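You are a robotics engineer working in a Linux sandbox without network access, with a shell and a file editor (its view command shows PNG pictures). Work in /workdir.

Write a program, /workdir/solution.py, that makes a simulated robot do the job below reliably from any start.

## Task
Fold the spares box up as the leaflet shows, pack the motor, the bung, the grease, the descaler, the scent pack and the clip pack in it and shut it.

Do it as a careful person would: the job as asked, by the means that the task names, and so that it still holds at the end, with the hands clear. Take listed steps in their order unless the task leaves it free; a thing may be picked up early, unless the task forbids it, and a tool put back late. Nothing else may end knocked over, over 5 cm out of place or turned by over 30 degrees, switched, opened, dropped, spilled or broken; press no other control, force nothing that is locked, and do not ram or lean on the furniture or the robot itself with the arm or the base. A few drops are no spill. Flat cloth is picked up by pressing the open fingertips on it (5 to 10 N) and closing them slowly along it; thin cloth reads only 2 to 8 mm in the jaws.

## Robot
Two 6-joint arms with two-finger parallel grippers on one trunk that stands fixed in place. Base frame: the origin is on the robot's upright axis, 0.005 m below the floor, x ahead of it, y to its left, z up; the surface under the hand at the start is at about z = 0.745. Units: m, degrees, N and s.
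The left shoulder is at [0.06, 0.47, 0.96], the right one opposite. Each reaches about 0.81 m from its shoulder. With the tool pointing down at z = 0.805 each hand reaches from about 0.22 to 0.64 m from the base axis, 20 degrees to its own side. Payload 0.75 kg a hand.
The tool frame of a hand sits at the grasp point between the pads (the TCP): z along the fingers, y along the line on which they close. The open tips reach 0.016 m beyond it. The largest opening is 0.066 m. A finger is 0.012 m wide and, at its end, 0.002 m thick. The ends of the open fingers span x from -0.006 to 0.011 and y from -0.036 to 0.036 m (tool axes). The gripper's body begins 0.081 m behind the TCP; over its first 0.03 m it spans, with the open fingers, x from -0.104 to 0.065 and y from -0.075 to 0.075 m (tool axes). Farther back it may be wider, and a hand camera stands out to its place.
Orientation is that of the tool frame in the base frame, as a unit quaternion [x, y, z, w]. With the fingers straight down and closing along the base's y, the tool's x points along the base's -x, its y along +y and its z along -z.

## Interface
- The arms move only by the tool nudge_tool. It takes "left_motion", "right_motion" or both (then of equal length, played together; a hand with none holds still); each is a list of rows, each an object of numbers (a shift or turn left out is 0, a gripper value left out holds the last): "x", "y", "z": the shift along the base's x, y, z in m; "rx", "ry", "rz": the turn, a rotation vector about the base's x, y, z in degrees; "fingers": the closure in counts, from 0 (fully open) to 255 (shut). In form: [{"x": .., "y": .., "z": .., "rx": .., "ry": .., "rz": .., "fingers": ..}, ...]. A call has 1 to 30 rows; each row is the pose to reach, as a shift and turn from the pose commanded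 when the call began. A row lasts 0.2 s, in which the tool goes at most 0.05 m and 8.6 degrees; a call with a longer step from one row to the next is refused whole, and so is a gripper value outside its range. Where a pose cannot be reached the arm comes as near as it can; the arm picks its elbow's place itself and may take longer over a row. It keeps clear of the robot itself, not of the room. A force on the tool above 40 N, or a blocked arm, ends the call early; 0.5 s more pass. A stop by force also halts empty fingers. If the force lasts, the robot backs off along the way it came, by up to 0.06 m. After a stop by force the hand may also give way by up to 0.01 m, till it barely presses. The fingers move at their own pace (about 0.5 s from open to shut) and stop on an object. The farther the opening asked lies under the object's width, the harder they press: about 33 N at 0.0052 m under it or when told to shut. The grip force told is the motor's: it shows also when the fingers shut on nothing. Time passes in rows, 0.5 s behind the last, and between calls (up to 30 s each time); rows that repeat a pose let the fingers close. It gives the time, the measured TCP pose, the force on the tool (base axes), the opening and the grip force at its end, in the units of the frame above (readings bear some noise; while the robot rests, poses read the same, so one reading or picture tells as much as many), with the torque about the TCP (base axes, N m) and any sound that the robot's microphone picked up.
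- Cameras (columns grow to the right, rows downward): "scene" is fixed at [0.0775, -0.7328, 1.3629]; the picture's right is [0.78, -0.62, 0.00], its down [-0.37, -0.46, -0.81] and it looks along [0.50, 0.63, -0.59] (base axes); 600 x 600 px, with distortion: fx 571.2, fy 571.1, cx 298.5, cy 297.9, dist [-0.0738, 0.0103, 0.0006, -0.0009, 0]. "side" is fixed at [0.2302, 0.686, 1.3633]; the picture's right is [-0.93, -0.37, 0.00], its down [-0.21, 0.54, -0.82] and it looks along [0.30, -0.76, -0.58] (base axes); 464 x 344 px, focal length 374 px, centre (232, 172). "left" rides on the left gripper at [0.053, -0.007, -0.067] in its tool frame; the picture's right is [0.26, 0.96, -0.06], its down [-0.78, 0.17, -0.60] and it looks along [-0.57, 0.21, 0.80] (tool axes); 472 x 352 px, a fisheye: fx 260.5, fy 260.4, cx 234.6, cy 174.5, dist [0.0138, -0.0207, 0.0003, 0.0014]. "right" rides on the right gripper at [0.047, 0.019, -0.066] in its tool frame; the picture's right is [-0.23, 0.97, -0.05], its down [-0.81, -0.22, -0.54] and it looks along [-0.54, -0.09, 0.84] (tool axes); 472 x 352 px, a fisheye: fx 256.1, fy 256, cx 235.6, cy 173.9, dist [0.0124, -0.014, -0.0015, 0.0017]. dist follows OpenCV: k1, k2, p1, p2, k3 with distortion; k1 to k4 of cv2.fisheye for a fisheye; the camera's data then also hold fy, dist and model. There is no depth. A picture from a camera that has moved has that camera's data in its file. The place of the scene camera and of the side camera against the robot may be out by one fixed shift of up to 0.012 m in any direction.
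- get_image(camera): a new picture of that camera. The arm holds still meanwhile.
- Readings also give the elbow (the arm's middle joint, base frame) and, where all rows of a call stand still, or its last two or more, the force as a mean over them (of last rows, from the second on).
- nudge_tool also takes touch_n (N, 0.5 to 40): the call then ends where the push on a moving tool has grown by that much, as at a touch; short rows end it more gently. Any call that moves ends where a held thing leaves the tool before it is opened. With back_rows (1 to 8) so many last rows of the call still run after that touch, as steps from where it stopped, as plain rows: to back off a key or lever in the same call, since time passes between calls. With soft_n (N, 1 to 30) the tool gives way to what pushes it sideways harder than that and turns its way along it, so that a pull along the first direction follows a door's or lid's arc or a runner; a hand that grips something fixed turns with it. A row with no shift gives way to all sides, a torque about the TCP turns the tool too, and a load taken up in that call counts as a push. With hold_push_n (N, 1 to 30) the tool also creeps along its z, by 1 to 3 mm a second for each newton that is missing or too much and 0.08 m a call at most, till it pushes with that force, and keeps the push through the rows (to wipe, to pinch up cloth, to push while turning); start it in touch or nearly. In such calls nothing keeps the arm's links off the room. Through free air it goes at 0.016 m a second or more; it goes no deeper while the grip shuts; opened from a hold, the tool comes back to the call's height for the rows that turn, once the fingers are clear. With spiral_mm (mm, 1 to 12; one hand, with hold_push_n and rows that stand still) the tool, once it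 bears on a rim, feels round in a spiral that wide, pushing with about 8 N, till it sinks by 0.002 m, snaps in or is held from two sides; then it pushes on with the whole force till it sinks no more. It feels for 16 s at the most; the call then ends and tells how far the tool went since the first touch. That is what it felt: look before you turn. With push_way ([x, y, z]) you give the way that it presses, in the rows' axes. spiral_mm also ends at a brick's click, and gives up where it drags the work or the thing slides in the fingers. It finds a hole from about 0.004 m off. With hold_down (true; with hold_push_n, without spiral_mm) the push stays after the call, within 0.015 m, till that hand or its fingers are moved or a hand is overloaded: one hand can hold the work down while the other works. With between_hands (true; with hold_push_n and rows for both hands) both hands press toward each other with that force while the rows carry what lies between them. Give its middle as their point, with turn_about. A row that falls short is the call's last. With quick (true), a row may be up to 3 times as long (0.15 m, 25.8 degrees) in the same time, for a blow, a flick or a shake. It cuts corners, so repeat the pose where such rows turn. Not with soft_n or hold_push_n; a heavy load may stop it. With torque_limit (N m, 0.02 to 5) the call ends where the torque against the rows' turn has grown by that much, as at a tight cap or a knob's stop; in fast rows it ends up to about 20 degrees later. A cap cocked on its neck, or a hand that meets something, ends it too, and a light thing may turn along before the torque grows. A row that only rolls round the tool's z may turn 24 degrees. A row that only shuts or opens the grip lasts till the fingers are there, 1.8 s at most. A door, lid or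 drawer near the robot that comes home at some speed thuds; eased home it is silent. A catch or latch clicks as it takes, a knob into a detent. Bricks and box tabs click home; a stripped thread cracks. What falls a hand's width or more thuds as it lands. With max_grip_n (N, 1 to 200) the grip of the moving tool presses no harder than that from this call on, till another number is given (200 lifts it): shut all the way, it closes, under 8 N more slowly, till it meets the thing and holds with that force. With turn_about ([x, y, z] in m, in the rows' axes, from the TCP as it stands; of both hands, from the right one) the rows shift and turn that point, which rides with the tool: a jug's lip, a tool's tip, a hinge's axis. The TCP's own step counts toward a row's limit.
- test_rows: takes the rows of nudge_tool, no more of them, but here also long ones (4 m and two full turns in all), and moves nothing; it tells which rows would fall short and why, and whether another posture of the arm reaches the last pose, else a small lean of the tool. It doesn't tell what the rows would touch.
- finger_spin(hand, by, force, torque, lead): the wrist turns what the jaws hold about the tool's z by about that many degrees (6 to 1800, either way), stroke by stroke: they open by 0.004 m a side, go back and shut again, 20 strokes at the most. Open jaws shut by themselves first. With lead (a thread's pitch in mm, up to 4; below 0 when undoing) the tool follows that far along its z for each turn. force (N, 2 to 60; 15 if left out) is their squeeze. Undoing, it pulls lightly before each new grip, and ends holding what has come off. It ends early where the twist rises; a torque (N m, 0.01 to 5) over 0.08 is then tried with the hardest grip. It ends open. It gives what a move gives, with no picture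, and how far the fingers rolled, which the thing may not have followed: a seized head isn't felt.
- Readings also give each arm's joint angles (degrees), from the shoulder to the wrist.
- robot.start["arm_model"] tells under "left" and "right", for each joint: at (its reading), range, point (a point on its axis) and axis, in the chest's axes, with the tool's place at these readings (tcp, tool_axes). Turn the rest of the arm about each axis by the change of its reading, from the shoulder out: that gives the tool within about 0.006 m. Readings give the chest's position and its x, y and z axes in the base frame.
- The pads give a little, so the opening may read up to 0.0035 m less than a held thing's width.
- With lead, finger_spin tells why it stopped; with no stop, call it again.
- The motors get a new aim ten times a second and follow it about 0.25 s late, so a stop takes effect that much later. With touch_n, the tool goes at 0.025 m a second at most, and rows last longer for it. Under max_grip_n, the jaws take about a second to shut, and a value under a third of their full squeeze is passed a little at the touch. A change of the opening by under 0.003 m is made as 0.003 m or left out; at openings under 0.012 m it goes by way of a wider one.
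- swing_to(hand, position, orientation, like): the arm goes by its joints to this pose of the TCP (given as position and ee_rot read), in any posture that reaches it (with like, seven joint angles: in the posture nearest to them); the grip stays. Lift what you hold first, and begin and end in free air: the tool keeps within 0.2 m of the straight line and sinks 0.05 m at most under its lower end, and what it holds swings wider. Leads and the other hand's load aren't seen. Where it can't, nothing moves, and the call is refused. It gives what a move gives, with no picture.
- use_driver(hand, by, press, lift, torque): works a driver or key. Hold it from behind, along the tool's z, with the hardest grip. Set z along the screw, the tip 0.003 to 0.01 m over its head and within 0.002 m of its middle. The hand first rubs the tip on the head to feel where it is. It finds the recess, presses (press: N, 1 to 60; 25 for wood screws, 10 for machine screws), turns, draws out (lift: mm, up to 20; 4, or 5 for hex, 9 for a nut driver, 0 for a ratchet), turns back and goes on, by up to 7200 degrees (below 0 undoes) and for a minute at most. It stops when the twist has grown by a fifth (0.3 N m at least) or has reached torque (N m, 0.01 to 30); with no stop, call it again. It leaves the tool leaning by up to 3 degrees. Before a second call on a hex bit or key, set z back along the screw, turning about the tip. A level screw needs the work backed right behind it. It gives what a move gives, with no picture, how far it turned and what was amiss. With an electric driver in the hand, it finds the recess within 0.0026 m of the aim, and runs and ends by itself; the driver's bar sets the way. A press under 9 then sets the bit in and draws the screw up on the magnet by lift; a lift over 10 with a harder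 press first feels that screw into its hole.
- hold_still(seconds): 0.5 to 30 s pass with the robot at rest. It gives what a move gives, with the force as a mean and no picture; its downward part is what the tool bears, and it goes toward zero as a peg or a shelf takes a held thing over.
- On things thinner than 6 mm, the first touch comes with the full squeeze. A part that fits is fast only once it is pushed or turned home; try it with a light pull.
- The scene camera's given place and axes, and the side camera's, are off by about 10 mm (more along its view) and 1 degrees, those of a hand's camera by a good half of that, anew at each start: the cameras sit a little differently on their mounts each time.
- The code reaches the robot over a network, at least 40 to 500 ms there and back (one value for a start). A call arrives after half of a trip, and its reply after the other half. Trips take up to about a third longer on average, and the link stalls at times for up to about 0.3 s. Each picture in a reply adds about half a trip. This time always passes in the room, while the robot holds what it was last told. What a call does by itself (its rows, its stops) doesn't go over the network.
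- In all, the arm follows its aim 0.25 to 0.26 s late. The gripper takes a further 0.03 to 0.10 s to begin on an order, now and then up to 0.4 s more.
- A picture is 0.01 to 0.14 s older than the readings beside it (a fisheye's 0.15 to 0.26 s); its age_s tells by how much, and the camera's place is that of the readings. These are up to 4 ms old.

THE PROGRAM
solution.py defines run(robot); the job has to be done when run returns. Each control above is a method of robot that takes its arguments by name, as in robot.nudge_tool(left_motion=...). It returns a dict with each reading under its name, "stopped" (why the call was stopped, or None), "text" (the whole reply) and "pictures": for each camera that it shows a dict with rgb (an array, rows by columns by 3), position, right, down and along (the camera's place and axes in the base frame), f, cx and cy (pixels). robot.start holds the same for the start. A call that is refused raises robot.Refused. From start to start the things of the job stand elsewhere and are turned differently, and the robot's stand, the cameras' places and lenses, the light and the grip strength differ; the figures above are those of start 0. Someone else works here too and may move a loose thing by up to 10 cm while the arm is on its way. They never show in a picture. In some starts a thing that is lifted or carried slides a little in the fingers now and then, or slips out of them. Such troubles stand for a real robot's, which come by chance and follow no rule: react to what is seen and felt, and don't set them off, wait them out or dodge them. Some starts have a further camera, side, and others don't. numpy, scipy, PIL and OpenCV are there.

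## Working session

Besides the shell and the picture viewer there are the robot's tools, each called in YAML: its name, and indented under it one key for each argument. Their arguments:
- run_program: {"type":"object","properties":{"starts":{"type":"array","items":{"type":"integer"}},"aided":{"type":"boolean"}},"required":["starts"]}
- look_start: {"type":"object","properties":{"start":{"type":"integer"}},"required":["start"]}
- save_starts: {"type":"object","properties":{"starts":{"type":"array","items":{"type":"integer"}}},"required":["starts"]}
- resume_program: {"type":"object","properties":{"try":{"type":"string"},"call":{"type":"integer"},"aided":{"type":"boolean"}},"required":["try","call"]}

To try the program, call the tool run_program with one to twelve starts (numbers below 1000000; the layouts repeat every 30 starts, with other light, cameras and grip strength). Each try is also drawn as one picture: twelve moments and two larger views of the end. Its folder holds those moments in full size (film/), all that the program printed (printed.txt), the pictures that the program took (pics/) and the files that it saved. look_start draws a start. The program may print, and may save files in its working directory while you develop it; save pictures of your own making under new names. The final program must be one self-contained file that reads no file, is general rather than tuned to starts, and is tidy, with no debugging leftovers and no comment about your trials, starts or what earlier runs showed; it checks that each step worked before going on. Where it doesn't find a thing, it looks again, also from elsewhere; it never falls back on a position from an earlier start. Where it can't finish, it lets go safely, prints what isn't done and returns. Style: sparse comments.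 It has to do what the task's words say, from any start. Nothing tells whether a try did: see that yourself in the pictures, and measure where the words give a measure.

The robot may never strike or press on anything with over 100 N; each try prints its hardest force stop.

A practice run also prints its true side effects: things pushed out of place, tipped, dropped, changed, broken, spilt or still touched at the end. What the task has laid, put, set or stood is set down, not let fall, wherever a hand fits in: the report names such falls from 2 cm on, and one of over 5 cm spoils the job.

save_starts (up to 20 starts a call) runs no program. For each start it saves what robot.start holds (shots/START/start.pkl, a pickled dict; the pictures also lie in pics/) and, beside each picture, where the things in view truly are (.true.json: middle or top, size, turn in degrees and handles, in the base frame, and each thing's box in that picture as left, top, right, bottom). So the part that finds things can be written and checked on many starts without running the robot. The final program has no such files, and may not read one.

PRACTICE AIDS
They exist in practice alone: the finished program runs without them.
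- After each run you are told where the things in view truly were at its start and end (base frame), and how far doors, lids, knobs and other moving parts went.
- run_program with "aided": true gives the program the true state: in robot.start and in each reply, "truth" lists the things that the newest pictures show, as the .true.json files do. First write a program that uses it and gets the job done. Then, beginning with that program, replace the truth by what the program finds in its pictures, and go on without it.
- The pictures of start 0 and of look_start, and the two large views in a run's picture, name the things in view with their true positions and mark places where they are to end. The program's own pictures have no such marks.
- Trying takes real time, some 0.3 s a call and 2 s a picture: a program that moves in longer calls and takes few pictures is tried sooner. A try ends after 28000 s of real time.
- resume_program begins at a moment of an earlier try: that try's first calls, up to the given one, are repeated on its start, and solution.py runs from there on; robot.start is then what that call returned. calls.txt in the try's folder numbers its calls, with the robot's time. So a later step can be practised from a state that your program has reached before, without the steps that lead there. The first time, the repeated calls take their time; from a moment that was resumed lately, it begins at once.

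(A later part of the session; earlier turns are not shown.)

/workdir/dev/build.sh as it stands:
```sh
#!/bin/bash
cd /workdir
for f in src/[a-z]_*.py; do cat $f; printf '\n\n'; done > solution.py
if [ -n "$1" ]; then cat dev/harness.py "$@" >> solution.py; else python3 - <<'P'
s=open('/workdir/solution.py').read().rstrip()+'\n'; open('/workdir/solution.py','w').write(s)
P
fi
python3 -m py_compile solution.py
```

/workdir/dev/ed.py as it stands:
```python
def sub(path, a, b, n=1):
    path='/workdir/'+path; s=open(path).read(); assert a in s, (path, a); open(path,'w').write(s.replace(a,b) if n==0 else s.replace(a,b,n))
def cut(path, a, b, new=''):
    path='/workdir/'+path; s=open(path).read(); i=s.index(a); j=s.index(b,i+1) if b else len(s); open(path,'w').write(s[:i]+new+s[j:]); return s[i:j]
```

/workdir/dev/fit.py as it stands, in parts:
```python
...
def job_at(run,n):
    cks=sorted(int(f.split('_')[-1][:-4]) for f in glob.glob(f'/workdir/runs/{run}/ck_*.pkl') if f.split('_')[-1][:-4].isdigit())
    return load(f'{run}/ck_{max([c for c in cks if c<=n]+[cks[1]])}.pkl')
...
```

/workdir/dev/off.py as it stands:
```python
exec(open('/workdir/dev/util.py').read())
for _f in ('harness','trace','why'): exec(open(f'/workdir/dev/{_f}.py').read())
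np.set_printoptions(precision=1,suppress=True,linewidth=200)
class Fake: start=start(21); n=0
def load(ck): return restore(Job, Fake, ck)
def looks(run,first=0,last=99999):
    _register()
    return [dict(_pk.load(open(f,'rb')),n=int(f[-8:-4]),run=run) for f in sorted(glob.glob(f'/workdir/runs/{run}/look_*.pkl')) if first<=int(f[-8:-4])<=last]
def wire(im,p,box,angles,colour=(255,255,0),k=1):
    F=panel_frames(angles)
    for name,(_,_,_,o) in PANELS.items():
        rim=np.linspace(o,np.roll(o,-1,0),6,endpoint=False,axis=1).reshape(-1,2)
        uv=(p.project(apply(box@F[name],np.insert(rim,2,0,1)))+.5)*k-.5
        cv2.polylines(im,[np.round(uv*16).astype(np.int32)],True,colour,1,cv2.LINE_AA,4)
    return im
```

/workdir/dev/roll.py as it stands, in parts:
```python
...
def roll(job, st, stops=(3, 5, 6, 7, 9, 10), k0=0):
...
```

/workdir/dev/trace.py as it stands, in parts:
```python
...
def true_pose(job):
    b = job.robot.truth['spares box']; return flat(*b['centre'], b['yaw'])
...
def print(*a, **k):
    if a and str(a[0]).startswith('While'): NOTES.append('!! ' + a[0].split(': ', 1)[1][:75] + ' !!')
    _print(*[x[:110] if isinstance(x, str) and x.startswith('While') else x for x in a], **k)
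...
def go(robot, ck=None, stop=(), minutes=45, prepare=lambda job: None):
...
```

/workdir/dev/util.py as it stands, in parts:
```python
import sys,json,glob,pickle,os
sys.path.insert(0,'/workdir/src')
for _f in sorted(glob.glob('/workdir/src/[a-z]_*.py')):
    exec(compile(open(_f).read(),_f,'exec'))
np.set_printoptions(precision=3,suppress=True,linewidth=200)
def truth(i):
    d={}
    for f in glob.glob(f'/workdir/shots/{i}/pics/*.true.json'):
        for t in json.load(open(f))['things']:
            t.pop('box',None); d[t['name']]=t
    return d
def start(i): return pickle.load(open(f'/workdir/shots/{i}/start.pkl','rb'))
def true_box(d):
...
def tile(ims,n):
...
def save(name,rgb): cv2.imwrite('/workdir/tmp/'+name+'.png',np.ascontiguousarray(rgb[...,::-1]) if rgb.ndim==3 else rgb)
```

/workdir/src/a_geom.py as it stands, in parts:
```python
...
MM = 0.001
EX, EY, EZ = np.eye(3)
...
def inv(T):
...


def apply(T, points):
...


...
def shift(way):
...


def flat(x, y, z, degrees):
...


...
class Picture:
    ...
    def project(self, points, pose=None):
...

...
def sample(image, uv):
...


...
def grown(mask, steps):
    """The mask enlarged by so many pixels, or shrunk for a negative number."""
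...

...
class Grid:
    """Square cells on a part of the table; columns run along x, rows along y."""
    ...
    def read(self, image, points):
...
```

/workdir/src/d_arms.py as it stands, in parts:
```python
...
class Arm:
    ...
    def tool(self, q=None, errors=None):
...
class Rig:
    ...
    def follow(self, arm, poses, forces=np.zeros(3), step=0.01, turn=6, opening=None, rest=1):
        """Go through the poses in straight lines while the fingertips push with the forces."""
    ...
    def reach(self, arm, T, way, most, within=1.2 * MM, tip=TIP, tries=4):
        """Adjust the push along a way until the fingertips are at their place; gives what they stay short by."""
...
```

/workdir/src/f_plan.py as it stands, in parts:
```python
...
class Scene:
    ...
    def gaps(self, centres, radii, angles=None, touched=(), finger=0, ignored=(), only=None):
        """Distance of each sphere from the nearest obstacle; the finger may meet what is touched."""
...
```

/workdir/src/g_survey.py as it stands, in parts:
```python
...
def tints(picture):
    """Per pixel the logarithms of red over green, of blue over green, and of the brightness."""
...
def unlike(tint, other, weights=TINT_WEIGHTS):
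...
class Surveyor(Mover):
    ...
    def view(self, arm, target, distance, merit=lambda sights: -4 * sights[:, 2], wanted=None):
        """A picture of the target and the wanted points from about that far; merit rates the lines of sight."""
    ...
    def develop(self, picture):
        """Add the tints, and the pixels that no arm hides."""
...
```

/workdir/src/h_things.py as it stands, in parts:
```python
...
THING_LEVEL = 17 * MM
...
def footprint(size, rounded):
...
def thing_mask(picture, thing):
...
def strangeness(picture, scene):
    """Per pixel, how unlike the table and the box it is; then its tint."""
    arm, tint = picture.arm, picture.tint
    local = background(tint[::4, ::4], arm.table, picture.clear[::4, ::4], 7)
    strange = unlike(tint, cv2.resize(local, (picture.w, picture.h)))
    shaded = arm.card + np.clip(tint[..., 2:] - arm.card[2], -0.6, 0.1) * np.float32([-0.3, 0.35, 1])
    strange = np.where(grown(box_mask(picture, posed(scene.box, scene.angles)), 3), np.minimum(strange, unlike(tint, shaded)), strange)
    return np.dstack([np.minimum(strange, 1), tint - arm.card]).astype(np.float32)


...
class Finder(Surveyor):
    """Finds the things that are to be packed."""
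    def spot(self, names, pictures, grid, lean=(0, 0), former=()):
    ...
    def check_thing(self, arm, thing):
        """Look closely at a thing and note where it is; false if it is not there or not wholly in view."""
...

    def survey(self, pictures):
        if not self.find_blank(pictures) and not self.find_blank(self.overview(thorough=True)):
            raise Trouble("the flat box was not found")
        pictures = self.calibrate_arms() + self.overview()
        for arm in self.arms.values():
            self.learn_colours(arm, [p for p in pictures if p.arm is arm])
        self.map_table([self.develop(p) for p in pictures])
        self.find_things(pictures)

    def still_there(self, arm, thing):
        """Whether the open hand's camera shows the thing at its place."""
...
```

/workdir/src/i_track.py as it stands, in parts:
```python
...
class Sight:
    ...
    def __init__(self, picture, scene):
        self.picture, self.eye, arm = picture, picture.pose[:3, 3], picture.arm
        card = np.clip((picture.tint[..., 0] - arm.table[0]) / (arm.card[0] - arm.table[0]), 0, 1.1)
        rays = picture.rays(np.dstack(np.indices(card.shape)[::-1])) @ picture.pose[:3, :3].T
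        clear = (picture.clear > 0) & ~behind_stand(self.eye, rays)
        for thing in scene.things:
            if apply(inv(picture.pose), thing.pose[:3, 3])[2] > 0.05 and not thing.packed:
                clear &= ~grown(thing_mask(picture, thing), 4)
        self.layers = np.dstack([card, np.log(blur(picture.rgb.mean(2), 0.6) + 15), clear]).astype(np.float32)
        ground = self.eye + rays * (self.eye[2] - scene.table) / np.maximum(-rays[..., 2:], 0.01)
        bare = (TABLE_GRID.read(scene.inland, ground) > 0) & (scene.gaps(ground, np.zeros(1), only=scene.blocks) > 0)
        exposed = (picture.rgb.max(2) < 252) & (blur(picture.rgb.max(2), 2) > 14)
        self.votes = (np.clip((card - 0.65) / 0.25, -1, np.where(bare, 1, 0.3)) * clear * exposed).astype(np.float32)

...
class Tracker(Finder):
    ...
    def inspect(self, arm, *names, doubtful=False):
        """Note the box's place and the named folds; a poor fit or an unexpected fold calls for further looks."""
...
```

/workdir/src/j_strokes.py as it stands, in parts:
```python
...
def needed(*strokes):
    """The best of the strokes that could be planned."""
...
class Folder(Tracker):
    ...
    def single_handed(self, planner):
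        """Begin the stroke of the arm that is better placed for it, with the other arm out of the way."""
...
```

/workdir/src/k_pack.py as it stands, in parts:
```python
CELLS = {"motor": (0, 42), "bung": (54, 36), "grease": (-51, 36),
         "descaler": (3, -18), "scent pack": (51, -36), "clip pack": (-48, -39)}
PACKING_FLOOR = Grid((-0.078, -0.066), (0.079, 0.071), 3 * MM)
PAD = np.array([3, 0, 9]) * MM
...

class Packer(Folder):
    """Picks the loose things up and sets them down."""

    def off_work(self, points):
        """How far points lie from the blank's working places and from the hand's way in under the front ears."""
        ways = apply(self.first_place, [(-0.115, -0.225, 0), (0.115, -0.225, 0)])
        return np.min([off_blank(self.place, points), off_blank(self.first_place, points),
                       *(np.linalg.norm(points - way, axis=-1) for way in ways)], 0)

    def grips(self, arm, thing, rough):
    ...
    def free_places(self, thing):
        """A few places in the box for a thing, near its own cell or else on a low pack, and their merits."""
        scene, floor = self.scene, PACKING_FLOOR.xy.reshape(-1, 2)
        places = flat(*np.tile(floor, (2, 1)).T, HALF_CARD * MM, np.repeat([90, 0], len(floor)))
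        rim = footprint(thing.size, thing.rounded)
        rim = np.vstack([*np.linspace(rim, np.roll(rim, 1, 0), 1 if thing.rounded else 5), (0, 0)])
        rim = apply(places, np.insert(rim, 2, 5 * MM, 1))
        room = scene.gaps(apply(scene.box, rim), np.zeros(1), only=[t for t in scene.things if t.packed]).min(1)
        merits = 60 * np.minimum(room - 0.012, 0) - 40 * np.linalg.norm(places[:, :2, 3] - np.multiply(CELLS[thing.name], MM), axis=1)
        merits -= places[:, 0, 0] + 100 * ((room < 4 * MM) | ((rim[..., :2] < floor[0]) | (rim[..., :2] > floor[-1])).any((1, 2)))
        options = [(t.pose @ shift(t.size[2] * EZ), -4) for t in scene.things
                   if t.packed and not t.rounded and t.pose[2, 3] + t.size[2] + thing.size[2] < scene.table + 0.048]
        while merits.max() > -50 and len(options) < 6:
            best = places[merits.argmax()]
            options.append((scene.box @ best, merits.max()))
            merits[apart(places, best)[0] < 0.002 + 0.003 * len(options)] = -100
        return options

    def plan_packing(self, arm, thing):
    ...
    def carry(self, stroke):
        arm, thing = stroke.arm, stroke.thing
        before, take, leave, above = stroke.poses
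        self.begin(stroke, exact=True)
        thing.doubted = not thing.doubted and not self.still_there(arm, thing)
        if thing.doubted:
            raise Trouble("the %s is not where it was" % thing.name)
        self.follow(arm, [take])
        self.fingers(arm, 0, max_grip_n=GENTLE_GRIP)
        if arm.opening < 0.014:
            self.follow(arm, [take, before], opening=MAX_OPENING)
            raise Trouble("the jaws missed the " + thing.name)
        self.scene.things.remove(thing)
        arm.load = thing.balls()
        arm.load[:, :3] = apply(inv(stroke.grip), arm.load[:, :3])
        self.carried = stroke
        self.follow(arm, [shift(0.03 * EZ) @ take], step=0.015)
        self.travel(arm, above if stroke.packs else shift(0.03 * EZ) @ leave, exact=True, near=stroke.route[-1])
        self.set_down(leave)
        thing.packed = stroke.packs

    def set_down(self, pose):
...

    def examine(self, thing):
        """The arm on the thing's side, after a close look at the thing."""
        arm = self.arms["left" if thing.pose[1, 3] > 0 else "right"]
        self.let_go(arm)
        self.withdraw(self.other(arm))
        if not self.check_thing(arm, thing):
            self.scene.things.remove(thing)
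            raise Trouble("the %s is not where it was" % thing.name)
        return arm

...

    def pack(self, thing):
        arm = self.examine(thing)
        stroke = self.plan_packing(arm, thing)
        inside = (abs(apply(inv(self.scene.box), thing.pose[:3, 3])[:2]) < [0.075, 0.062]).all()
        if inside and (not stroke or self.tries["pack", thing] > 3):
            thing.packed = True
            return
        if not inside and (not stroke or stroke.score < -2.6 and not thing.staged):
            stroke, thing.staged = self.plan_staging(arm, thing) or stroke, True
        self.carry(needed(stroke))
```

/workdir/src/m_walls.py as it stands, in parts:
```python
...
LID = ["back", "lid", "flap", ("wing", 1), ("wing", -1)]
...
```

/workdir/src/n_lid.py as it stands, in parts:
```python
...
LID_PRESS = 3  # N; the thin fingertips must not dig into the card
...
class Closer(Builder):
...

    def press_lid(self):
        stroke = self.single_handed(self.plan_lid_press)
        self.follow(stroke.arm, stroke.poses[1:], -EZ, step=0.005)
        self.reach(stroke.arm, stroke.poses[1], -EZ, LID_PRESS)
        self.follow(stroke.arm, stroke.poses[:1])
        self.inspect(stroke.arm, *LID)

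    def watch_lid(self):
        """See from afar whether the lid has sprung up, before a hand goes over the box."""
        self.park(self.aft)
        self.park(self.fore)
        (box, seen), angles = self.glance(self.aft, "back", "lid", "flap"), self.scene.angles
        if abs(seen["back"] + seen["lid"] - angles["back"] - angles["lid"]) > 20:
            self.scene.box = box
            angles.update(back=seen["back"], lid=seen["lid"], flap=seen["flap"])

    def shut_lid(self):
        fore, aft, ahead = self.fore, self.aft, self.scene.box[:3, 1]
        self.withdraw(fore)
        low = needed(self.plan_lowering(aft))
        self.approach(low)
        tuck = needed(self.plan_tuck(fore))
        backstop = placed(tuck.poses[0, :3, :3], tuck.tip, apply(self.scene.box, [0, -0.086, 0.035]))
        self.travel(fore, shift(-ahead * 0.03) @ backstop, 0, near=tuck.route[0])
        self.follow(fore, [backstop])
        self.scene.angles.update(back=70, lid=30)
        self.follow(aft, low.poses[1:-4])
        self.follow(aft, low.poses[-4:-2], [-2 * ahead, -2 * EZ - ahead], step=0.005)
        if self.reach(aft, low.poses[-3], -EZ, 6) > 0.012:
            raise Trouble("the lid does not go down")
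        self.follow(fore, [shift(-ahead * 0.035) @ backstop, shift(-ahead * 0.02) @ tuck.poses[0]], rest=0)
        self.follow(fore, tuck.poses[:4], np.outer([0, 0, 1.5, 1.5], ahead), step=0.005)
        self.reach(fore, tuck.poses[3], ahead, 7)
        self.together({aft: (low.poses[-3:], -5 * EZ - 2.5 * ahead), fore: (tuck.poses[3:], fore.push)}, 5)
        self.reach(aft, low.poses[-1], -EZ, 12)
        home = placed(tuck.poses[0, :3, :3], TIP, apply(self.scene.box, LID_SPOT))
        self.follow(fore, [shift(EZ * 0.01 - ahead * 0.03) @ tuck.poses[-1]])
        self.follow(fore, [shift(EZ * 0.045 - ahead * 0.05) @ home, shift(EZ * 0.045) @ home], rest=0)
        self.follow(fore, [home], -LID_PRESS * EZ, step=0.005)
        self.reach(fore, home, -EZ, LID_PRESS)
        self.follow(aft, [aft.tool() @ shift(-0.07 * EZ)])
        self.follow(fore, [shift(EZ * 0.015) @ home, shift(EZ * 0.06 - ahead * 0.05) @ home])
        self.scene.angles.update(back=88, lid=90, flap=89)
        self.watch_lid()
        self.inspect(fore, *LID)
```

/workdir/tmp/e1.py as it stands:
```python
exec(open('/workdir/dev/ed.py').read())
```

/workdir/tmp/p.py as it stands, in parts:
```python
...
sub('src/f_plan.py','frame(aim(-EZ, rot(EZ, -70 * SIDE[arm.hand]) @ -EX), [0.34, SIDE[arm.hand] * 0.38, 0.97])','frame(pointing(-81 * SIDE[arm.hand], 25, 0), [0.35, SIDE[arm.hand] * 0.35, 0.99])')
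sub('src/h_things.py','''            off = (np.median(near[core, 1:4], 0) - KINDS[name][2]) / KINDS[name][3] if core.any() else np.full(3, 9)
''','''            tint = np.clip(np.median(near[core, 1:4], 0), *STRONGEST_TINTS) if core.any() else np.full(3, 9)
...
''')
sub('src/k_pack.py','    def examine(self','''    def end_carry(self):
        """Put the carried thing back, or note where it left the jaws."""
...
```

```bash
cd /workdir && python3 - <<'E'
exec(open('dev/ed.py').read())
sub('src/k_pack.py','''CELLS = {"motor": (0, 42), "bung": (54, 36), "grease": (-51, 36),
         "descaler": (3, -18), "scent pack": (51, -36), "clip pack": (-48, -39)}
''','''CELLS = {"motor": (6, 45), "bung": (57, 36), "grease": (-48, 36),
         "descaler": (3, -18), "scent pack": (51, -24), "clip pack": (-48, -27)}
''')
sub('src/k_pack.py','''class Packer(Folder):
''','''def rim_points(thing, places):
    """A thing's outline and middle at each of the places."""
    rim = footprint(thing.size, thing.rounded)
    rim = np.vstack([*np.linspace(rim, np.roll(rim, 1, 0), 1 if thing.rounded else 5), (0, 0)])
    return apply(places, np.insert(rim, 2, 5 * MM, 1))


def leeway(thing, places):
    """How far a thing at these places in the box stays within the floor that the lid's wings and flap leave free."""
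    rim = rim_points(thing, places)[..., :2]
    return np.minimum(rim - PACKING_FLOOR.xy[0, 0], PACKING_FLOOR.xy[-1, -1] - rim).min(-2).min(-1)


class Packer(Folder):
''')
sub('src/k_pack.py','PACKING_FLOOR = Grid((-0.078, -0.066), (0.079, 0.071), 3 * MM)','PACKING_FLOOR = Grid((-0.081, -0.066), (0.082, 0.079), 3 * MM)')
cut('src/k_pack.py','''        rim = footprint(thing.size, thing.rounded)
        rim = np.vstack([*np.linspace(rim, np.roll(rim, 1, 0), 1 if thing.rounded else 5), (0, 0)])
        rim = apply(''','''        options = [(t.pose @''','''        rim, inside = rim_points(thing, scene.box @ places), leeway(thing, places)
        room = scene.gaps(rim, np.zeros(1), only=[t for t in scene.things if t.packed]).min(1)
        merits = (60 * np.minimum(room - 0.012, 0) + 80 * np.minimum(inside - 0.009, 0) - 100 * (np.minimum(room, inside) < 3.5 * MM)
                  - 40 * np.linalg.norm(places[:, :2, 3] - np.multiply(CELLS[thing.name], MM), axis=1) - places[:, 0, 0])
''')
sub('src/k_pack.py','''        self.set_down(leave)
        thing.packed = stroke.packs
''','''        self.set_down(leave)
''')
sub('src/k_pack.py','''    def pack(self, thing):
''','''    def lies_well(self, arm, thing):
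        """Whether a thing that was set down is seen in the box and leaves room for the lid."""
        planned = thing.pose
        if self.check_thing(arm, thing):
            thing.pose[2, 3] = planned[2, 3]
            return leeway(thing, inv(self.scene.box) @ thing.pose) > 0
        thing.pose = planned
        return self.still_there(arm, thing)

    def pack(self, thing):
''')
sub('src/k_pack.py','''True
        self.carry(needed(stroke))
''','''True
        self.carry(needed(stroke))
        thing.packed = stroke.packs and self.lies_well(arm, thing)
''')
sub('src/h_things.py','''    return np.dstack([np.minimum(strange, 1), tint''','''    for thing in scene.things:
        if thing.packed:
            strange[grown(thing_mask(picture, thing), 2)] = 0
    return np.dstack([np.minimum(strange, 1), tint''')
cut('src/n_lid.py','''    def press_lid(self):''','''    def watch_lid''','''    def press_down(self, arm, home):
        """Bring the fingertips down on the lid in short steps, as long as it gives way."""
        self.follow(arm, [shift(0.028 * EZ) @ home])
        last = np.inf
        while 0 < (above := (arm.tool() - home)[2, 3]) < last - 1.5 * MM:
            self.follow(arm, [shift(max(above - 4 * MM, 0) * EZ) @ home], -LID_PRESS * EZ)
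            last = above

    def press_lid(self):
        stroke = self.single_handed(self.plan_lid_press)
        self.press_down(stroke.arm, stroke.poses[1])
        self.follow(stroke.arm, stroke.poses[:1])
        self.inspect(stroke.arm, *LID)

''')
sub('src/n_lid.py','''        self.follow(fore, [home], -LID_PRESS * EZ, step=0.005)
        self.reach(fore, home, -EZ, LID_PRESS)
''','''        self.press_down(fore, home)
''')
sub('src/n_lid.py','self.reach(aft, low.poses[-1], -EZ, 12)','self.reach(aft, low.poses[-1], -EZ, 9)')
E
grep -n "class Grid" -A22 src/*.py | head -40; grep -n "def view" -A32 src/g_survey.py; cat dev/harness.py
```

```text
src/a_geom.py:164:class Grid:
src/a_geom.py-165-    """Square cells on a part of the table; columns run along x, rows along y."""
src/a_geom.py-166-
src/a_geom.py-167-    def __init__(self, low, high, cell):
src/a_geom.py-168-        self.low, self.cell = np.array(low, float), cell
src/a_geom.py-169-        self.xy = np.stack(np.meshgrid(*(np.arange(a, b, cell) for a, b in zip(low, high))), -1)
src/a_geom.py-170-        self.shape = self.xy.shape[:2]
src/a_geom.py-171-
src/a_geom.py-172-    def points(self, z):
src/a_geom.py-173-        return np.insert(self.xy, 2, z, 2)
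src/a_geom.py-174-
src/a_geom.py-175-    def pixels(self, points):
src/a_geom.py-176-        return (np.asarray(points)[..., :2] - self.low) / self.cell
src/a_geom.py-177-
src/a_geom.py-178-    def read(self, image, points):
src/a_geom.py-179-        i = np.clip(np.round(self.pixels(points)).astype(int), 0, np.array(self.shape[::-1]) - 1)
src/a_geom.py-180-        return image[i[..., 1], i[..., 0]]
138:    def view(self, arm, target, distance, merit=lambda sights: -4 * sights[:, 2], wanted=None):
139-        """A picture of the target and the wanted points from about that far; merit rates the lines of sight."""
140-        eye = arm.lens()[:3, 3]
141-        sights = ORIENTATIONS @ unit(TIP + 0.008 * EZ - eye)
142-        R, sights = ORIENTATIONS[sights[:, 2] < -0.5], sights[sights[:, 2] < -0.5]
143-        R, sights, spans = np.tile(R, (2, 1, 1)), np.tile(sights, (2, 1)), np.repeat([1, 1.25], len(R))
144-        eyes = target - sights * distance * spans[:, None]
145-        poses = frame(R, eyes - R @ eye)
146-        q, spare = arm.solve(poses)
147-        scores = (merit(sights) - 2.5 * spans - 0.5 * np.abs((q - arm.q) * [2, 2, 2, 1, 1, 1]).max(1) - 0.15 * q[:, 3] ** 2
148-                  - 100 * (posture_margin(q, spare) < 0.4) - 30 * np.maximum(0, STAND_FRONT - eyes[:, 0]))
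149-        best = np.argsort(-scores)[:500]
150-        scores = scores[best] + 100 * np.minimum(self.clearance(arm, q[best], MAX_OPENING), 0.05)
151-        if wanted is not None:
152-            scores += 5 * self.shown(arm, poses[best], wanted)
153-        self.travel(arm, poses[best[scores.argmax()]], MAX_OPENING)
154-        return self.look(arm)
155-
156-    def overview(self, thorough=False):
157-        pictures, spots = [], [(0.6, 0.12), (0.6, 0.42), (0.36, 0.42)] + [(0.38, 0.12)] * thorough
158-        for arm in reversed(self.arms.values()):
159-            self.park(self.other(arm))
160-            for spot in self.random.normal(spots, 0.015):
161-                pictures.append(self.view(arm, np.append(spot * [1, SIDE[arm.hand]], self.scene.table), 0.33))
162-        return pictures
163-
164-    def learn_colours(self, arm, pictures):
165-        """How card and table look to this hand's camera, and which of its pixels the open fingers hide."""
166-        images, tones = [tints(p) for p in pictures], []
167-        for out in (-0.012, 0.015):
168-            points = apply(self.scene.box, OUTLINE[0] + out * OUTLINE[1])
169-            points = points[points[:, 0] > np.percentile(points[:, 0], 40)]
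170-            seen = np.vstack([sample(image, p.project(points)) for p, image in zip(pictures, images)])
import pickle as _pk, time as _time, traceback as _tb


class Logged:
    def __init__(self, robot):
        self._r = robot; self.start = robot.start; self.Refused = robot.Refused
        self.log = [('start', {}, self._strip(robot.start))]; self.truth = {}; self.n = 0
        self._note(robot.start)

    def _strip(self, r):
        r = dict(r); r['pictures'] = {c: {k: v for k, v in p.items() if k != 'rgb'} for c, p in r.get('pictures', {}).items()}
        return r

    def _note(self, r):
        if r.get('pictures'):
            self.fresh = {t['name'].replace('spares box ', ''): t for t in r.get('truth') or []}
            self.truth.update(self.fresh)

    def __getattr__(self, name):
        f = getattr(self._r, name)
        def g(**kw):
            self.n += 1
            try:
                r = f(**kw)
            except self.Refused as e:
                self.log.append((name, kw, {'refused': str(e)})); print('REFUSED', self.n, name, e); raise
            self.log.append((name, kw, self._strip(r))); self._note(r)
            return r
        return g


def run(robot):
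    r = Logged(robot); t = _time.time()
    np.set_printoptions(precision=1, suppress=True, linewidth=200)
    try:
        experiment(r)
    except Exception:
        print(''.join(l for l in _tb.format_exc().splitlines(True)[7:] if '^^' not in l and '~~' not in l))
    finally:
        _pk.dump(r.log, open('log.pkl', 'wb'))
        print('real time', round(_time.time() - t))


import sys as _sys, types as _types


def _register():
    m = _sys.modules.setdefault('devstate', _types.ModuleType('devstate'))
    for k, v in list(globals().items()):
        if isinstance(v, type) and v.__module__ in (__name__, 'devstate'):
            v.__module__ = 'devstate'; setattr(m, k, v)


def checkpoint(job, name, quiet=False):
    _register()
    robot = job.robot
    _pk.dump(({k: v for k, v in job.__dict__.items() if k not in ('robot', 'reply')}, robot.base + robot.n), open(f'ck_{name}.pkl', 'wb'))
    if not quiet: print('CHECKPOINT', name, 'call', robot.base + robot.n)


def restore(cls, robot, path):
    _register()
    job = cls.__new__(cls)
    state, robot.base = _pk.load(open('/workdir/runs/' + path, 'rb'))
    job.__dict__.update(state); job.robot = robot; job.reply = robot.start
    return job


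Logged.base = 0


def truth_line(job, cams=('scene',), tag=''):
    seen = {}
    for c in cams:
        job.robot.get_image(camera=c); seen.update(job.robot.fresh)
    b = seen.get('spares box')
    B = job.scene.box
    short = lambda k: ''.join(w[0].upper() if i < len(k.split()) - 1 else w for i, w in enumerate(k.split()))
    print(tag, '#%d' % (job.robot.base + job.robot.n), 'box', b and ((np.array(b['centre']) - B[:3, 3]) * 1000, round(b['yaw'] - np.degrees(np.arctan2(B[1, 0], B[0, 0]))), b['tilt']).__repr__().replace('array', '').replace(' ', ''),
          ' '.join('%s=%.0f' % (short(k), t['now']) for k, t in sorted(seen.items()) if 'now' in t and abs(t['now']) > 0.5 and not (abs(t['now'] - 90) < 2.1 and 'lid' not in k and 'back wall' not in k and getattr(job, 'terse', 0))))
    return seen


def sync_truth(job, seen, offset=(-0.4, 5.6, 1.4)):
    """Aided only: set the scene from the truth."""
    b = seen.get('spares box')
    if b:
        job.scene.box = frame(rot(EZ, b['yaw'] - 0.7), np.array(b['centre']) - np.array(offset) * MM)
    names = {'front wall': 'front', 'wall top': 'rim', 'inner wall': 'inner', 'back wall': 'back', 'lid': 'lid', 'lid flap': 'flap'}
    for w, s in (('left', -1), ('right', 1)):
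        names.update({w + ' side': ('side', s), w + ' front ear': ('front ear', s), w + ' back ear': ('back ear', s), w + ' lid wing': ('wing', s)})
    for k, t in seen.items():
        if k in names: job.scene.angles[names[k]] = t['now']
```

```bash
cd /workdir && cat >> dev/trace.py <<'E'
_lies_well = Packer.lies_well
def _traced_lies(job, arm, thing):
    planned = thing.pose; r = _lies_well(job, arm, thing); B = inv(job.scene.box)
    a, b = (B @ planned)[:2, 3] / MM, (B @ thing.pose)[:2, 3] / MM
    NOTES.append('(%.0f %.0f)' % tuple(a) + ('UNSEEN' if thing.pose is planned else '%+.0f%+.0f' % tuple(b - a)) + ' lee%.0f' % (leeway(thing, B @ thing.pose) / MM) + ('' if r else ' !! lies badly !!'))
    tr = job.robot.truth
    if thing.name in tr and 'spares box' in tr: NOTES.append('true%+.0f%+.0f' % tuple(apply(inv(true_pose(job)), np.array(tr[thing.name]['centre']))[:2] / MM - a))
    return r
Packer.lies_well = _traced_lies
E
cat > dev/x2.py <<'E'
def experiment(robot):
    go(robot, ck='083_start103/ck_403.pkl', minutes=25)
E
dev/build.sh dev/trace.py dev/x2.py; cat dev/dry.py | head -50
```

```text
"""Kinematic dry run: python3 dev/dry.py LAYOUT[:x,y,yaw] ... ; env V=1 verbose, UNTIL=label, FROM=..."""
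exec(open('/workdir/dev/util.py').read())
import time, traceback
np.set_printoptions(precision=1,suppress=True,linewidth=200)
V=int(os.environ.get('V',0)); UNTIL=os.environ.get('UNTIL'); notes=[]; clock=[0]
def send(self, aims, openings=None, **o):
    clock[0]+=0.8+0.2*max(len(a.bridged(q,None)) for a,q in aims.items())
    for arm, qs in aims.items():
        m=posture_margin(*solve_arm(arm.hand,chain(arm.hand,np.array(qs))[0],np.array(qs)))
        if m[-1]<-0.1: notes.append('posture%s%.1f'%(arm.hand[0],m.min()))
        arm.told = qs[-1]; arm.q = qs[-1] + arm.lag(qs[-1], arm.way)
        if openings and arm in openings:
            arm.asked = np.ravel(openings[arm])[-1]; arm.opening=arm.asked or (0.035 if o.get('max_grip_n')==10 else 0.0084 if arm.holds=='front' else 0.0023 if arm.holds else 0)
        c,r=arm_balls(arm,np.array(qs),arm.opening); oth=self.other(arm)
        g=ball_gaps(c,r,*arm_balls(oth,oth.q,oth.opening)).min()
        if g<0.008 and len(aims)==1: notes.append('arms%d'%(g*1000))
Rig.send=send; STIFFNESS=STIFFNESS*1e3
Rig.look=lambda s,a:None; Arm.learn_lag=lambda s,m:None
def check_thing(self,arm,thing): self.view(arm,thing.pose[:3,3]+EZ*THING_LEVEL,0.2,lambda s:-8*s[:,2]); return True
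Finder.check_thing=check_thing; Finder.still_there=lambda *a:True
Sight=lambda *a:None; read_box=lambda s,box,angles,*a:(box,angles,1); Tracker.confirm=lambda *a:None; Surveyor.develop=lambda s,p:p
_begin=Folder.begin
def begin(self,s,exact=False):
    R = self.scene.box[:3, :3].T @ s.poses[-1][:3, :3]; z = R[:, 2]; az, tilt = np.degrees(np.arctan2(z[1], z[0])), np.degrees(np.arccos(-z[2])); r = pointing(az, tilt, 0).T @ R
    notes.append('%s%.1f'%(s.arm.hand[0].upper(),s.score)+(' (%.0f,%.0f,%.0f)'%(az,tilt,np.degrees(np.arctan2(r[1,0],r[0,0]))) if V else '')); _begin(self,s,exact)
Folder.begin=begin
class Done(Exception): pass
def act(self,action,*args):
    if self.doing==UNTIL: raise Done
    if action==self.lock_front: self.clicks=2
    t=time.time(); notes.clear(); tag=action.__name__+','.join(str(getattr(a,'name',a))[:16] for a in args[:1]).replace("'",'').replace(' ','')
    try: action(*args)
    except Trouble as e:
        print('\n  FAIL',tag,e,[f.name for f in traceback.extract_tb(e.__traceback__)][1:],notes)
        globals()['failed']=self,action,args; raise Done
    if action==self.push_blank:
        self.scene.box=between(self.before,self.scene.box,rng.normal(1,0.1))@flat(*rng.normal(0,0.003,2),0,rng.normal(0,1)); tag='push>%.0f'%misplacement(self.scene.box,self.place)
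    self.before=self.scene.box
    if V or any(not n[0].isupper() or float(n[1:])<-1.5 for n in notes) or 'drag' in tag: print(tag,*notes,*(['%.1fs'%(time.time()-t)] if V else []),end='\n' if V else '; ',flush=True)
    return True
Job.attempt=act; Arm.clear=np.ones((352,472),bool)
def setup(spec):
    i=int(spec.split(':')[0]); d=truth(i)
    class Fake: start=start(i)
    job=Job(Fake); sc=job.scene; sc.box=true_box(d); sc.table=sc.box[2,3]-0.0016
    g=TABLE_GRID; P=g.points(sc.table); green=np.zeros(g.shape,bool)
    for p in Fake.start['pictures'].values():
        p=Picture(p); t=sample(p.rgb,p.project(P)).astype(int); green|=(t[...,1]*2>1.1*(t[...,0]+t[...,2])+3)&(t[...,1]>1.03*t[...,0])&(apply(inv(p.pose),P)[...,2]>0.1)
    green=patches(grown(grown(green,-2),2),2000); sc.inland=rectangle_depth(g,blur(green,1),green)
    F=flat(max(0.62,apply(sc.box,OUTLINE[0])[:,0].max()+0.03,*[d[k]['centre'][0]+0.06 for k in KINDS if abs(d[k]['centre'][1])<0.25]),0,sc.table,0)
```

resume_program:
  try: "083_start103"
  call: 403
  aided: true

```text
start 103: the program ran to its end; ended at 1756 s after 269 calls; force stops 0; side effects: none; picture: runs/084_start103/film.png
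truly, at the start (base frame, m): spares box middle [0.449, 0.057, 0.739], turned -17.0 degrees; motor middle [0.377, 0.382, 0.752], turned 106.0 degrees; spares box inside top [0.45, 0.058, 0.74], turned -17.0 degrees; bung middle [0.668, -0.252, 0.748], turned 44.0 degrees; grease middle [0.276, 0.447, 0.749], turned -178.0 degrees; descaler middle [0.381, 0.464, 0.748], turned 27.0 degrees; scent pack middle [0.427, -0.332, 0.751], turned -32.0 degrees; clip pack middle [0.655, -0.312, 0.747], turned -9.0 degrees; spares box left back ear middle [0.369, 0.193, 0.739], turned to 0.0 degrees (shut 90.0, open 0.0); spares box left lid wing middle [0.41, 0.291, 0.739], turned to 0.0 degrees (shut 90.0, open 0.0); spares box left side middle [0.337, 0.092, 0.739], turned to 0.0 degrees (shut 90.0, open 0.0); spares box left front ear middle [0.305, -0.011, 0.739], turned to -0.0 degrees (shut 90.0, open 0.0); spares box back wall middle [0.481, 0.159, 0.739], turned to -0.0 degrees (shut 90.0, open 0.0); spares box lid middle [0.511, 0.256, 0.739], turned to 0.0 degrees (shut 90.0, open 0.0); spares box wall top middle [0.409, -0.073, 0.739], turned to -0.0 degrees (shut 90.0, open 0.0); spares box inner wall middle [0.4, -0.1, 0.739], turned to -0.0 degrees (shut 90.0, open 0.0)
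truly, at the end (base frame, m): spares box wall top middle [0.398, -0.08, 0.791], turned to 81.0 degrees (shut 90.0, open 0.0); spares box back wall middle [0.398, 0.081, 0.765], turned to 87.5 degrees (shut 90.0, open 0.0); spares box front wall middle [0.398, -0.083, 0.765], turned to 89.5 degrees (shut 90.0, open 0.0); spares box lid flap middle [0.398, -0.072, 0.771], turned to 87.9 degrees (shut 90.0, open 0.0); spares box lid middle [0.398, 0.006, 0.791], turned to 91.7 degrees (shut 90.0, open 0.0); spares box left side middle [0.306, -0.002, 0.765], turned to 89.4 degrees (shut 90.0, open 0.0); spares box right lid wing middle [0.484, 0.003, 0.771], turned to 92.6 degrees (shut 90.0, open 0.0); spares box right side middle [0.49, -0.001, 0.765], turned to 89.4 degrees (shut 90.0, open 0.0)
truly, parts that move: spares box left back ear turns from 90 (shut) to 0 (open) degrees: 0 at the start, -30.1 to 164.5 on the way, 89.4 at the end; spares box left lid wing turns from 90 (shut) to 0 (open) degrees: 0 at the start, -0.1 to 164 on the way, 95.3 at the end; spares box left side turns from 90 (shut) to 0 (open) degrees: 0 at the start, 0 to 147.6 on the way, 89.4 at the end; spares box left front ear turns from 90 (shut) to 0 (open) degrees: -0 at the start, -30.3 to 154.6 on the way, 89.8 at the end; spares box back wall turns from 90 (shut) to 0 (open) degrees: -0 at the start, -0.3 to 90.5 on the way, 87.5 at the end; spares box lid turns from 90 (shut) to 0 (open) degrees: 0 at the start, -2.4 to 91.9 on the way, 91.7 at the end; spares box wall top turns from 90 (shut) to 0 (open) degrees: -0 at the start, -0 to 97.4 on the way, 81 at the end; spares box inner wall turns from 90 (shut) to 0 (open) degrees: -0 at the start, -0 to 108.3 on the way, 98.1 at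 the end
#403 pack motor L-0.0 (6 45)UNSEEN lee10 true-1+1 [401 11 2] front=90 rim=80 inner=97 back=33(30) S-=90 FE-=89 BE-=92 S+=90 FE+=89 BE+=92
#428 pack bung R-0.8 (57 36)+0+0 lee6 true+0-1 [401 11 2]
#446 pack grease L-0.1 (-48 36)+1-0 lee14 true+0-0 [401 11 2]
#467 pack descaler L-0.2 (3 -21)+1-0 lee14 true+0-1 [401 11 2]
#487 pack scent pack R-2.0 (54 -24)UNSEEN lee9 true+2-1 [401 11 2]
#511 pack clip pack R-1.6 (-48 -27)-0-1 lee10 true+2-2 [401 11 2]
#531 turn_panel W+ 125 L-0.9 f0.82 [398 11 1] W+=59(58)
#544 turn_panel W- 125 L-2.6 f0.82 [400 11 1] back=29 W-=48
#556 turn_panel flap 135 L-0.2 [400 10 2] back=16 flap=67
#569 crimp W+ 165 L-0.2 [401 9 2] back=-1 W+=93
#583 crimp W- 165 L-0.0 [402 10 2] lid=3(-0) W-=89
#597 lift_lid  L-1.3 [398 4 1] inner=100(98) back=8(10)
#610 crimp W- 172 L-0.0 [400 3 1] back=-2(0) W-=96
#623 lift_lid  L-1.3 [400 0 1] back=10
#636 shut_lid  L-0.3 [399 -2 0] back=87 lid=92 flap=98(88) W-=64(95) W+=77(93)
DONE
end call 672 sim 1756.1
real time 765
```

```bash
cd /workdir && grep -n "def unlike" -A8 src/*.py; grep -n "def tints" -A10 src/*.py; grep -n "def develop" -A22 src/*.py; cat > tmp/t.py <<'E'
exec(open('/workdir/dev/fit.py').read().split("if __name__")[0])
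run=sys.argv[1]
ims=[];ims2=[]
L=[l for l in looks(run) if 'lies_well' in l['stack'] and l['stack'][-1]=='view']
for l in L:
    j=job_at(run,l['n']-1); j.scene=sc=l['scene']; thing=sc.things[-1]; p=j.develop(l['picture'])
    centre = thing.pose[:3, 3] + EZ * THING_LEVEL; way = centre - p.pose[:3, 3]
    grid = Grid(centre[:2] - 0.15, centre[:2] + 0.15, 1.5 * MM)
    seen=j.spot([thing.name],[p],grid,-way[:2]/way[2],[thing])
    s=strangeness(p,sc); m=grown(thing_mask(p,thing),-2)
    print(l['n'],thing.name,[(round(t.score,2),round(t.shown,2),(t.pose-thing.pose)[:2,3]/MM) for t in seen],np.median(s[m],0).round(2).tolist(),(s[m,0]>.12).mean())
    ims.append(p.rgb[40:300,110:370]); ims2.append(np.dstack([np.uint8(np.clip(s[...,0]*600,0,255))]*3)[40:300,110:370])
save('a',tile(ims+ims2,len(ims)))
E
OMP_NUM_THREADS=1 python3 tmp/t.py 084_start103
```

```text
src/g_survey.py:16:def unlike(tint, other, weights=TINT_WEIGHTS):
src/g_survey.py-17-    return np.linalg.norm((tint - other) * weights, axis=-1)
src/g_survey.py-18-
src/g_survey.py-19-
src/g_survey.py-20-def behind_stand(eye, ways):
src/g_survey.py-21-    """Whether the robot's stand cuts off these downward lines of sight."""
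src/g_survey.py-22-    return eye[..., 0] + ways[..., 0] * np.maximum(eye[..., 2] - STAND_TOP, 0) / np.maximum(-ways[..., 2], 1e-3) < STAND_FRONT
src/g_survey.py-23-
src/g_survey.py-24-
src/g_survey.py:11:def tints(picture):
src/g_survey.py-12-    """Per pixel the logarithms of red over green, of blue over green, and of the brightness."""
src/g_survey.py-13-    return np.log(blur(picture.rgb, 0.8) + 4) @ np.float32([[1, 0, 1 / 3], [-1, -1, 1 / 3], [0, 1, 1 / 3]])
src/g_survey.py-14-
src/g_survey.py-15-
src/g_survey.py-16-def unlike(tint, other, weights=TINT_WEIGHTS):
src/g_survey.py-17-    return np.linalg.norm((tint - other) * weights, axis=-1)
src/g_survey.py-18-
src/g_survey.py-19-
src/g_survey.py-20-def behind_stand(eye, ways):
src/g_survey.py-21-    """Whether the robot's stand cuts off these downward lines of sight."""
src/g_survey.py:178:    def develop(self, picture):
src/g_survey.py-179-        """Add the tints, and the pixels that no arm hides."""
src/g_survey.py-180-        picture.tint, picture.clear = tints(picture), picture.arm.clear.astype(np.float32)
src/g_survey.py-181-        centres, radii = arm_balls(self.other(picture.arm), *picture.other)
src/g_survey.py-182-        local = apply(inv(picture.pose), centres)
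src/g_survey.py-183-        sizes = picture.f[0] * np.arctan((radii + 8 * MM) / np.linalg.norm(local, axis=1)) * 1.15
src/g_survey.py-184-        for uv, size in zip(picture.pixels(local)[local[:, 2] > 0], sizes[local[:, 2] > 0]):
src/g_survey.py-185-            cv2.circle(picture.clear, (int(uv[0]), int(uv[1])), int(size) + 1, 0, -1)
src/g_survey.py-186-        return picture
src/g_survey.py-187-
src/g_survey.py-188-    def map_table(self, pictures):
src/g_survey.py-189-        """Find the table's outline and the leaflet that stands on it."""
src/g_survey.py-190-        grid = TABLE_GRID
src/g_survey.py-191-        gains = {arm: np.float32([0.4 / (arm.card - arm.table)[0]] * 2 + [1]) for arm in self.arms.values()}
src/g_survey.py-192-        top, weight = mosaic(pictures, [(p.tint - p.arm.table) * gains[p.arm] for p in pictures], grid.points(self.scene.table))
src/g_survey.py-193-        seen = (weight > 0.02) & (self.scene.gaps(grid.points(self.scene.table), np.zeros(1), only=PANELS) > 6 * MM)
src/g_survey.py-194-        green = patches(grown(grown((unlike(top, 0, [1, 0.7, 0.1]) < 0.11) & seen, -2), 2), 4000)
src/g_survey.py-195-        if not green.any():
src/g_survey.py-196-            raise Trouble("the table was not made out")
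src/g_survey.py-197-        level = np.clip(1 - unlike(top, 0, [1, 0.6, 0.2]) / 0.35, 0, 1)
src/g_survey.py-198-        self.scene.inland = rectangle_depth(grid, np.where(seen, level, np.nan), green)
src/g_survey.py-199-        white = np.float32(np.clip(top[..., 0] / 0.15 - 0.3, 0, 1) * (seen & (top[..., 2] > 0) & (self.scene.inland > 0.02)))
src/g_survey.py-200-        beyond = grid.xy[..., 0] > self.scene.box[0, 3]
427 motor [] [0.11999999731779099, -0.07999999821186066, 0.11999999731779099, 0.20000000298023224] 0.5853344768439108
446 bung [(np.float64(0.75), np.float64(1.0), array([0., 0.]))] [0.3700000047683716, -0.10999999940395355, 0.23000000417232513, -0.9100000262260437] 1.0
467 grease [(np.float64(0.78), np.float64(1.0), array([1.5, 0. ]))] [0.38999998569488525, 0.029999999329447746, -0.36000001430511475, 0.12999999523162842] 1.0
487 descaler [(np.float64(0.88), np.float64(1.0), array([1.5, 0. ]))] [0.5199999809265137, -0.6600000262260437, 0.3499999940395355, -0.1899999976158142] 1.0
510 scent pack [] [0.1599999964237213, -0.10000000149011612, 0.1599999964237213, 0.2800000011920929] 0.9117063492063492
531 clip pack [(np.float64(0.62), np.float64(1.0), array([ 0. , -1.5]))] [1.0, 1.1799999475479126, -0.3400000035762787, -1.0700000524520874] 1.0
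```

View /workdir/tmp/a.png

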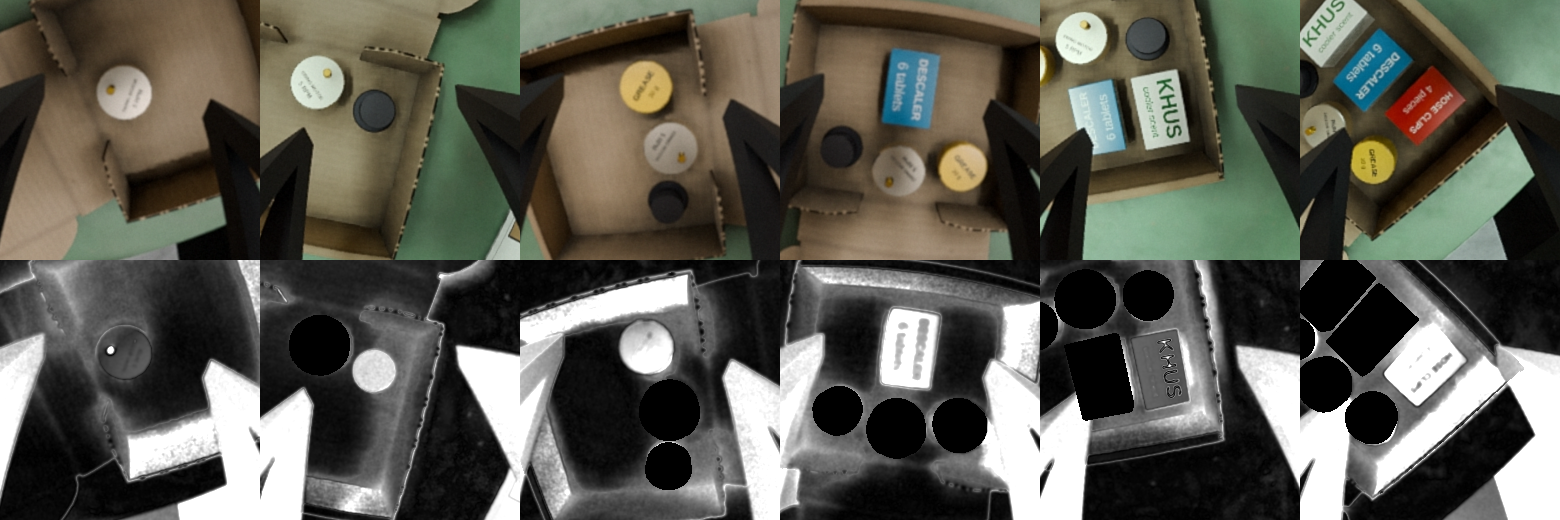

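```bash
cd /workdir && grep -n "TINT_WEIGHTS =" src/*.py; python3 - <<'E'
exec(open('dev/ed.py').read())
sub('src/h_things.py','''    for thing in scene.things:
        if thing.packed:
            strange[grown(thing_mask(picture, thing), 2)] = 0
''','')
sub('src/h_things.py','''    def survey(self, pictures):
''','''    def check_packed(self, arm, thing):
        """Note where a thing's top stands out from the card around it; false if it is not near its place."""
        top = thing.pose[:3, 3] + EZ * (thing.size[2] - MM)
        picture = self.view(arm, top, 0.2, lambda sights: -8 * sights[:, 2])
        grid = Grid(top[:2] - 0.05, top[:2] + 0.05, 1.5 * MM)
        points = grid.points(top[2])
        tint, out = sample(tints(picture), picture.project(points)), self.scene.gaps(points, np.zeros(1), only=[thing])
        other = unlike(tint, np.median(tint[out < 0], 0))
        own = np.clip(2 - 2.5 * other / max(np.median(other[abs(out - 6 * MM) < 3 * MM]), 0.12), 0, 1) * (out < 0.015)
        seen, shape = match_shape(thing.name, np.float32(own), grid, (0, 0))
        if own[shape].mean() - own[grown(shape, 5) & ~shape].mean() < 0.3:
            return False
        thing.pose = shift(EZ * thing.pose[2, 3]) @ seen.pose
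        return True

    def survey(self, pictures):
''')
cut('src/k_pack.py','    def lies_well','    def pack(self')
sub('src/k_pack.py','''stroke.packs and self.lies_well(arm, thing)
''','''stroke.packs and self.check_packed(arm, thing) and leeway(thing, inv(self.scene.box) @ thing.pose) > 0
''')
sub('src/k_pack.py','''        if not self.check_thing(arm, thing):
            self.scene''','''        if not (self.inside(thing) and self.check_packed(arm, thing) or self.check_thing(arm, thing)):
            self.scene''')
sub('src/k_pack.py','''    def examine(self''','''    def inside(self, thing):
        """Whether a thing lies between the box's locked walls."""
        return self.clicks >= 2 and (abs(apply(inv(self.scene.box), thing.pose[:3, 3])[:2]) < [0.08, 0.07]).all()

    def examine(self''')
sub('src/k_pack.py','''        stroke = self.plan_packing(arm, thing)
        inside = (abs(apply(inv(self.scene.box), thing.pose[:3, 3])[:2]) < [0.075, 0.062]).all()
''','''        stroke, inside = self.plan_packing(arm, thing), self.inside(thing)
''')
sub('src/k_pack.py','''thing.doubted = not thing.doubted and not self.still_there(arm, thing)''','''thing.doubted = not (thing.doubted or self.inside(thing) or self.still_there(arm, thing))''')
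cut('dev/trace.py','_lies_well = Packer',None,'''_check_packed = Finder.check_packed
def _traced_packed(job, arm, thing):
    planned = thing.pose; r = _check_packed(job, arm, thing); B = inv(job.scene.box)
    a, b = (B @ planned)[:2, 3] / MM, (B @ thing.pose)[:2, 3] / MM
    NOTES.append('(%.0f %.0f)' % tuple(a) + ('%+.0f%+.0f' % tuple(b - a) if r else ' !! unseen !!') + ' lee%.0f' % (leeway(thing, B @ thing.pose) / MM))
    tr = job.robot.truth
    if thing.name in tr and 'spares box' in tr: NOTES.append('true%+.0f%+.0f' % tuple(apply(inv(true_pose(job)), np.array(tr[thing.name]['centre']))[:2] / MM - a))
    return r
Finder.check_packed = _traced_packed
''')
sub('dev/dry.py','Finder.check_thing=check_thing;','Finder.check_thing=Finder.check_packed=check_thing;')
E
cat > dev/cp.py <<'E'
exec(open('/workdir/dev/fit.py').read().split("if __name__")[0])
import copy
ims=[]; S=[]
_ms=match_shape
def match_shape(name,own,grid,lean):
    seen,shape=_ms(name,own,grid,lean); S.append(own[shape].mean() - own[grown(shape, 5) & ~shape].mean())
    im=np.dstack([np.uint8(own*255)]*3); im[shape&~grown(shape,-1)]=(255,0,0); ims.append(cv2.resize(im,(134,134))); return seen,shape
for run in sys.argv[1:]:
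  for l in [l for l in looks(run) if {'lies_well','check_packed'}&set(l['stack']) and l['stack'][-1]=='view']:
    j=job_at(run,l['n']-1); j.scene=sc=l['scene']; thing=sc.things[-1]; j.view=lambda *a:l['picture']; P=thing.pose; out=[]
    for d in [(0,0,0),(8,0,8),(0,-10,0),(-9,9,-15),(0,-60,0) if thing.rounded else (0,130,0)]:
        thing.pose=shift(sc.box[:3,:2]@d[:2]*MM)@P@flat(0,0,0,d[2]); r=_check_packed(j,None,thing)
        out.append('%.2f'%S[-1]+(str((thing.pose-P)[:2,3]/MM) if r else ''))
    print(l['n'],thing.name,*out)
save('a',tile(ims,10))
E
OMP_NUM_THREADS=1 python3 dev/cp.py 084_start103
```

```text
src/g_survey.py:3:TINT_WEIGHTS = np.float32([1, 1, 0.25])
427 motor 0.83[-3.5  1. ] 0.74[-4.5  1.3] 0.73[-3.1  1.5] 0.85[-3.8  0.7] 0.36[ -4.3 -59. ]
446 bung 0.90[-3.5 -0.5] 0.91[-3.  -1.7] 0.90[-3.1 -1.5] 0.90[-3.8 -0.8] 0.61[ -5.8 -74. ]
467 grease 0.92[-0.5 -0.5] 0.90[-0.  -0.2] 0.82[-1.6  0. ] 0.82[-0.8 -0.8] 0.52[  9.2 -50. ]
487 descaler 0.73[-0.5 -2. ] 0.70[-0.  -0.2] 0.62[-1.6 -1.5] 0.47[-3.8 -2.3] 0.42[ -5.4 144.4]
510 scent pack 0.79[ 1.  -0.5] 0.84[ 1.5 -0.2] 0.71[-0.1  0. ] 0.83[ 0.7 -0.8] 0.65[ -5.4 148.9]
531 clip pack 0.25 0.20 0.33[-4.6 -7.5] 0.29 0.39[-14.4 150.4]
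```

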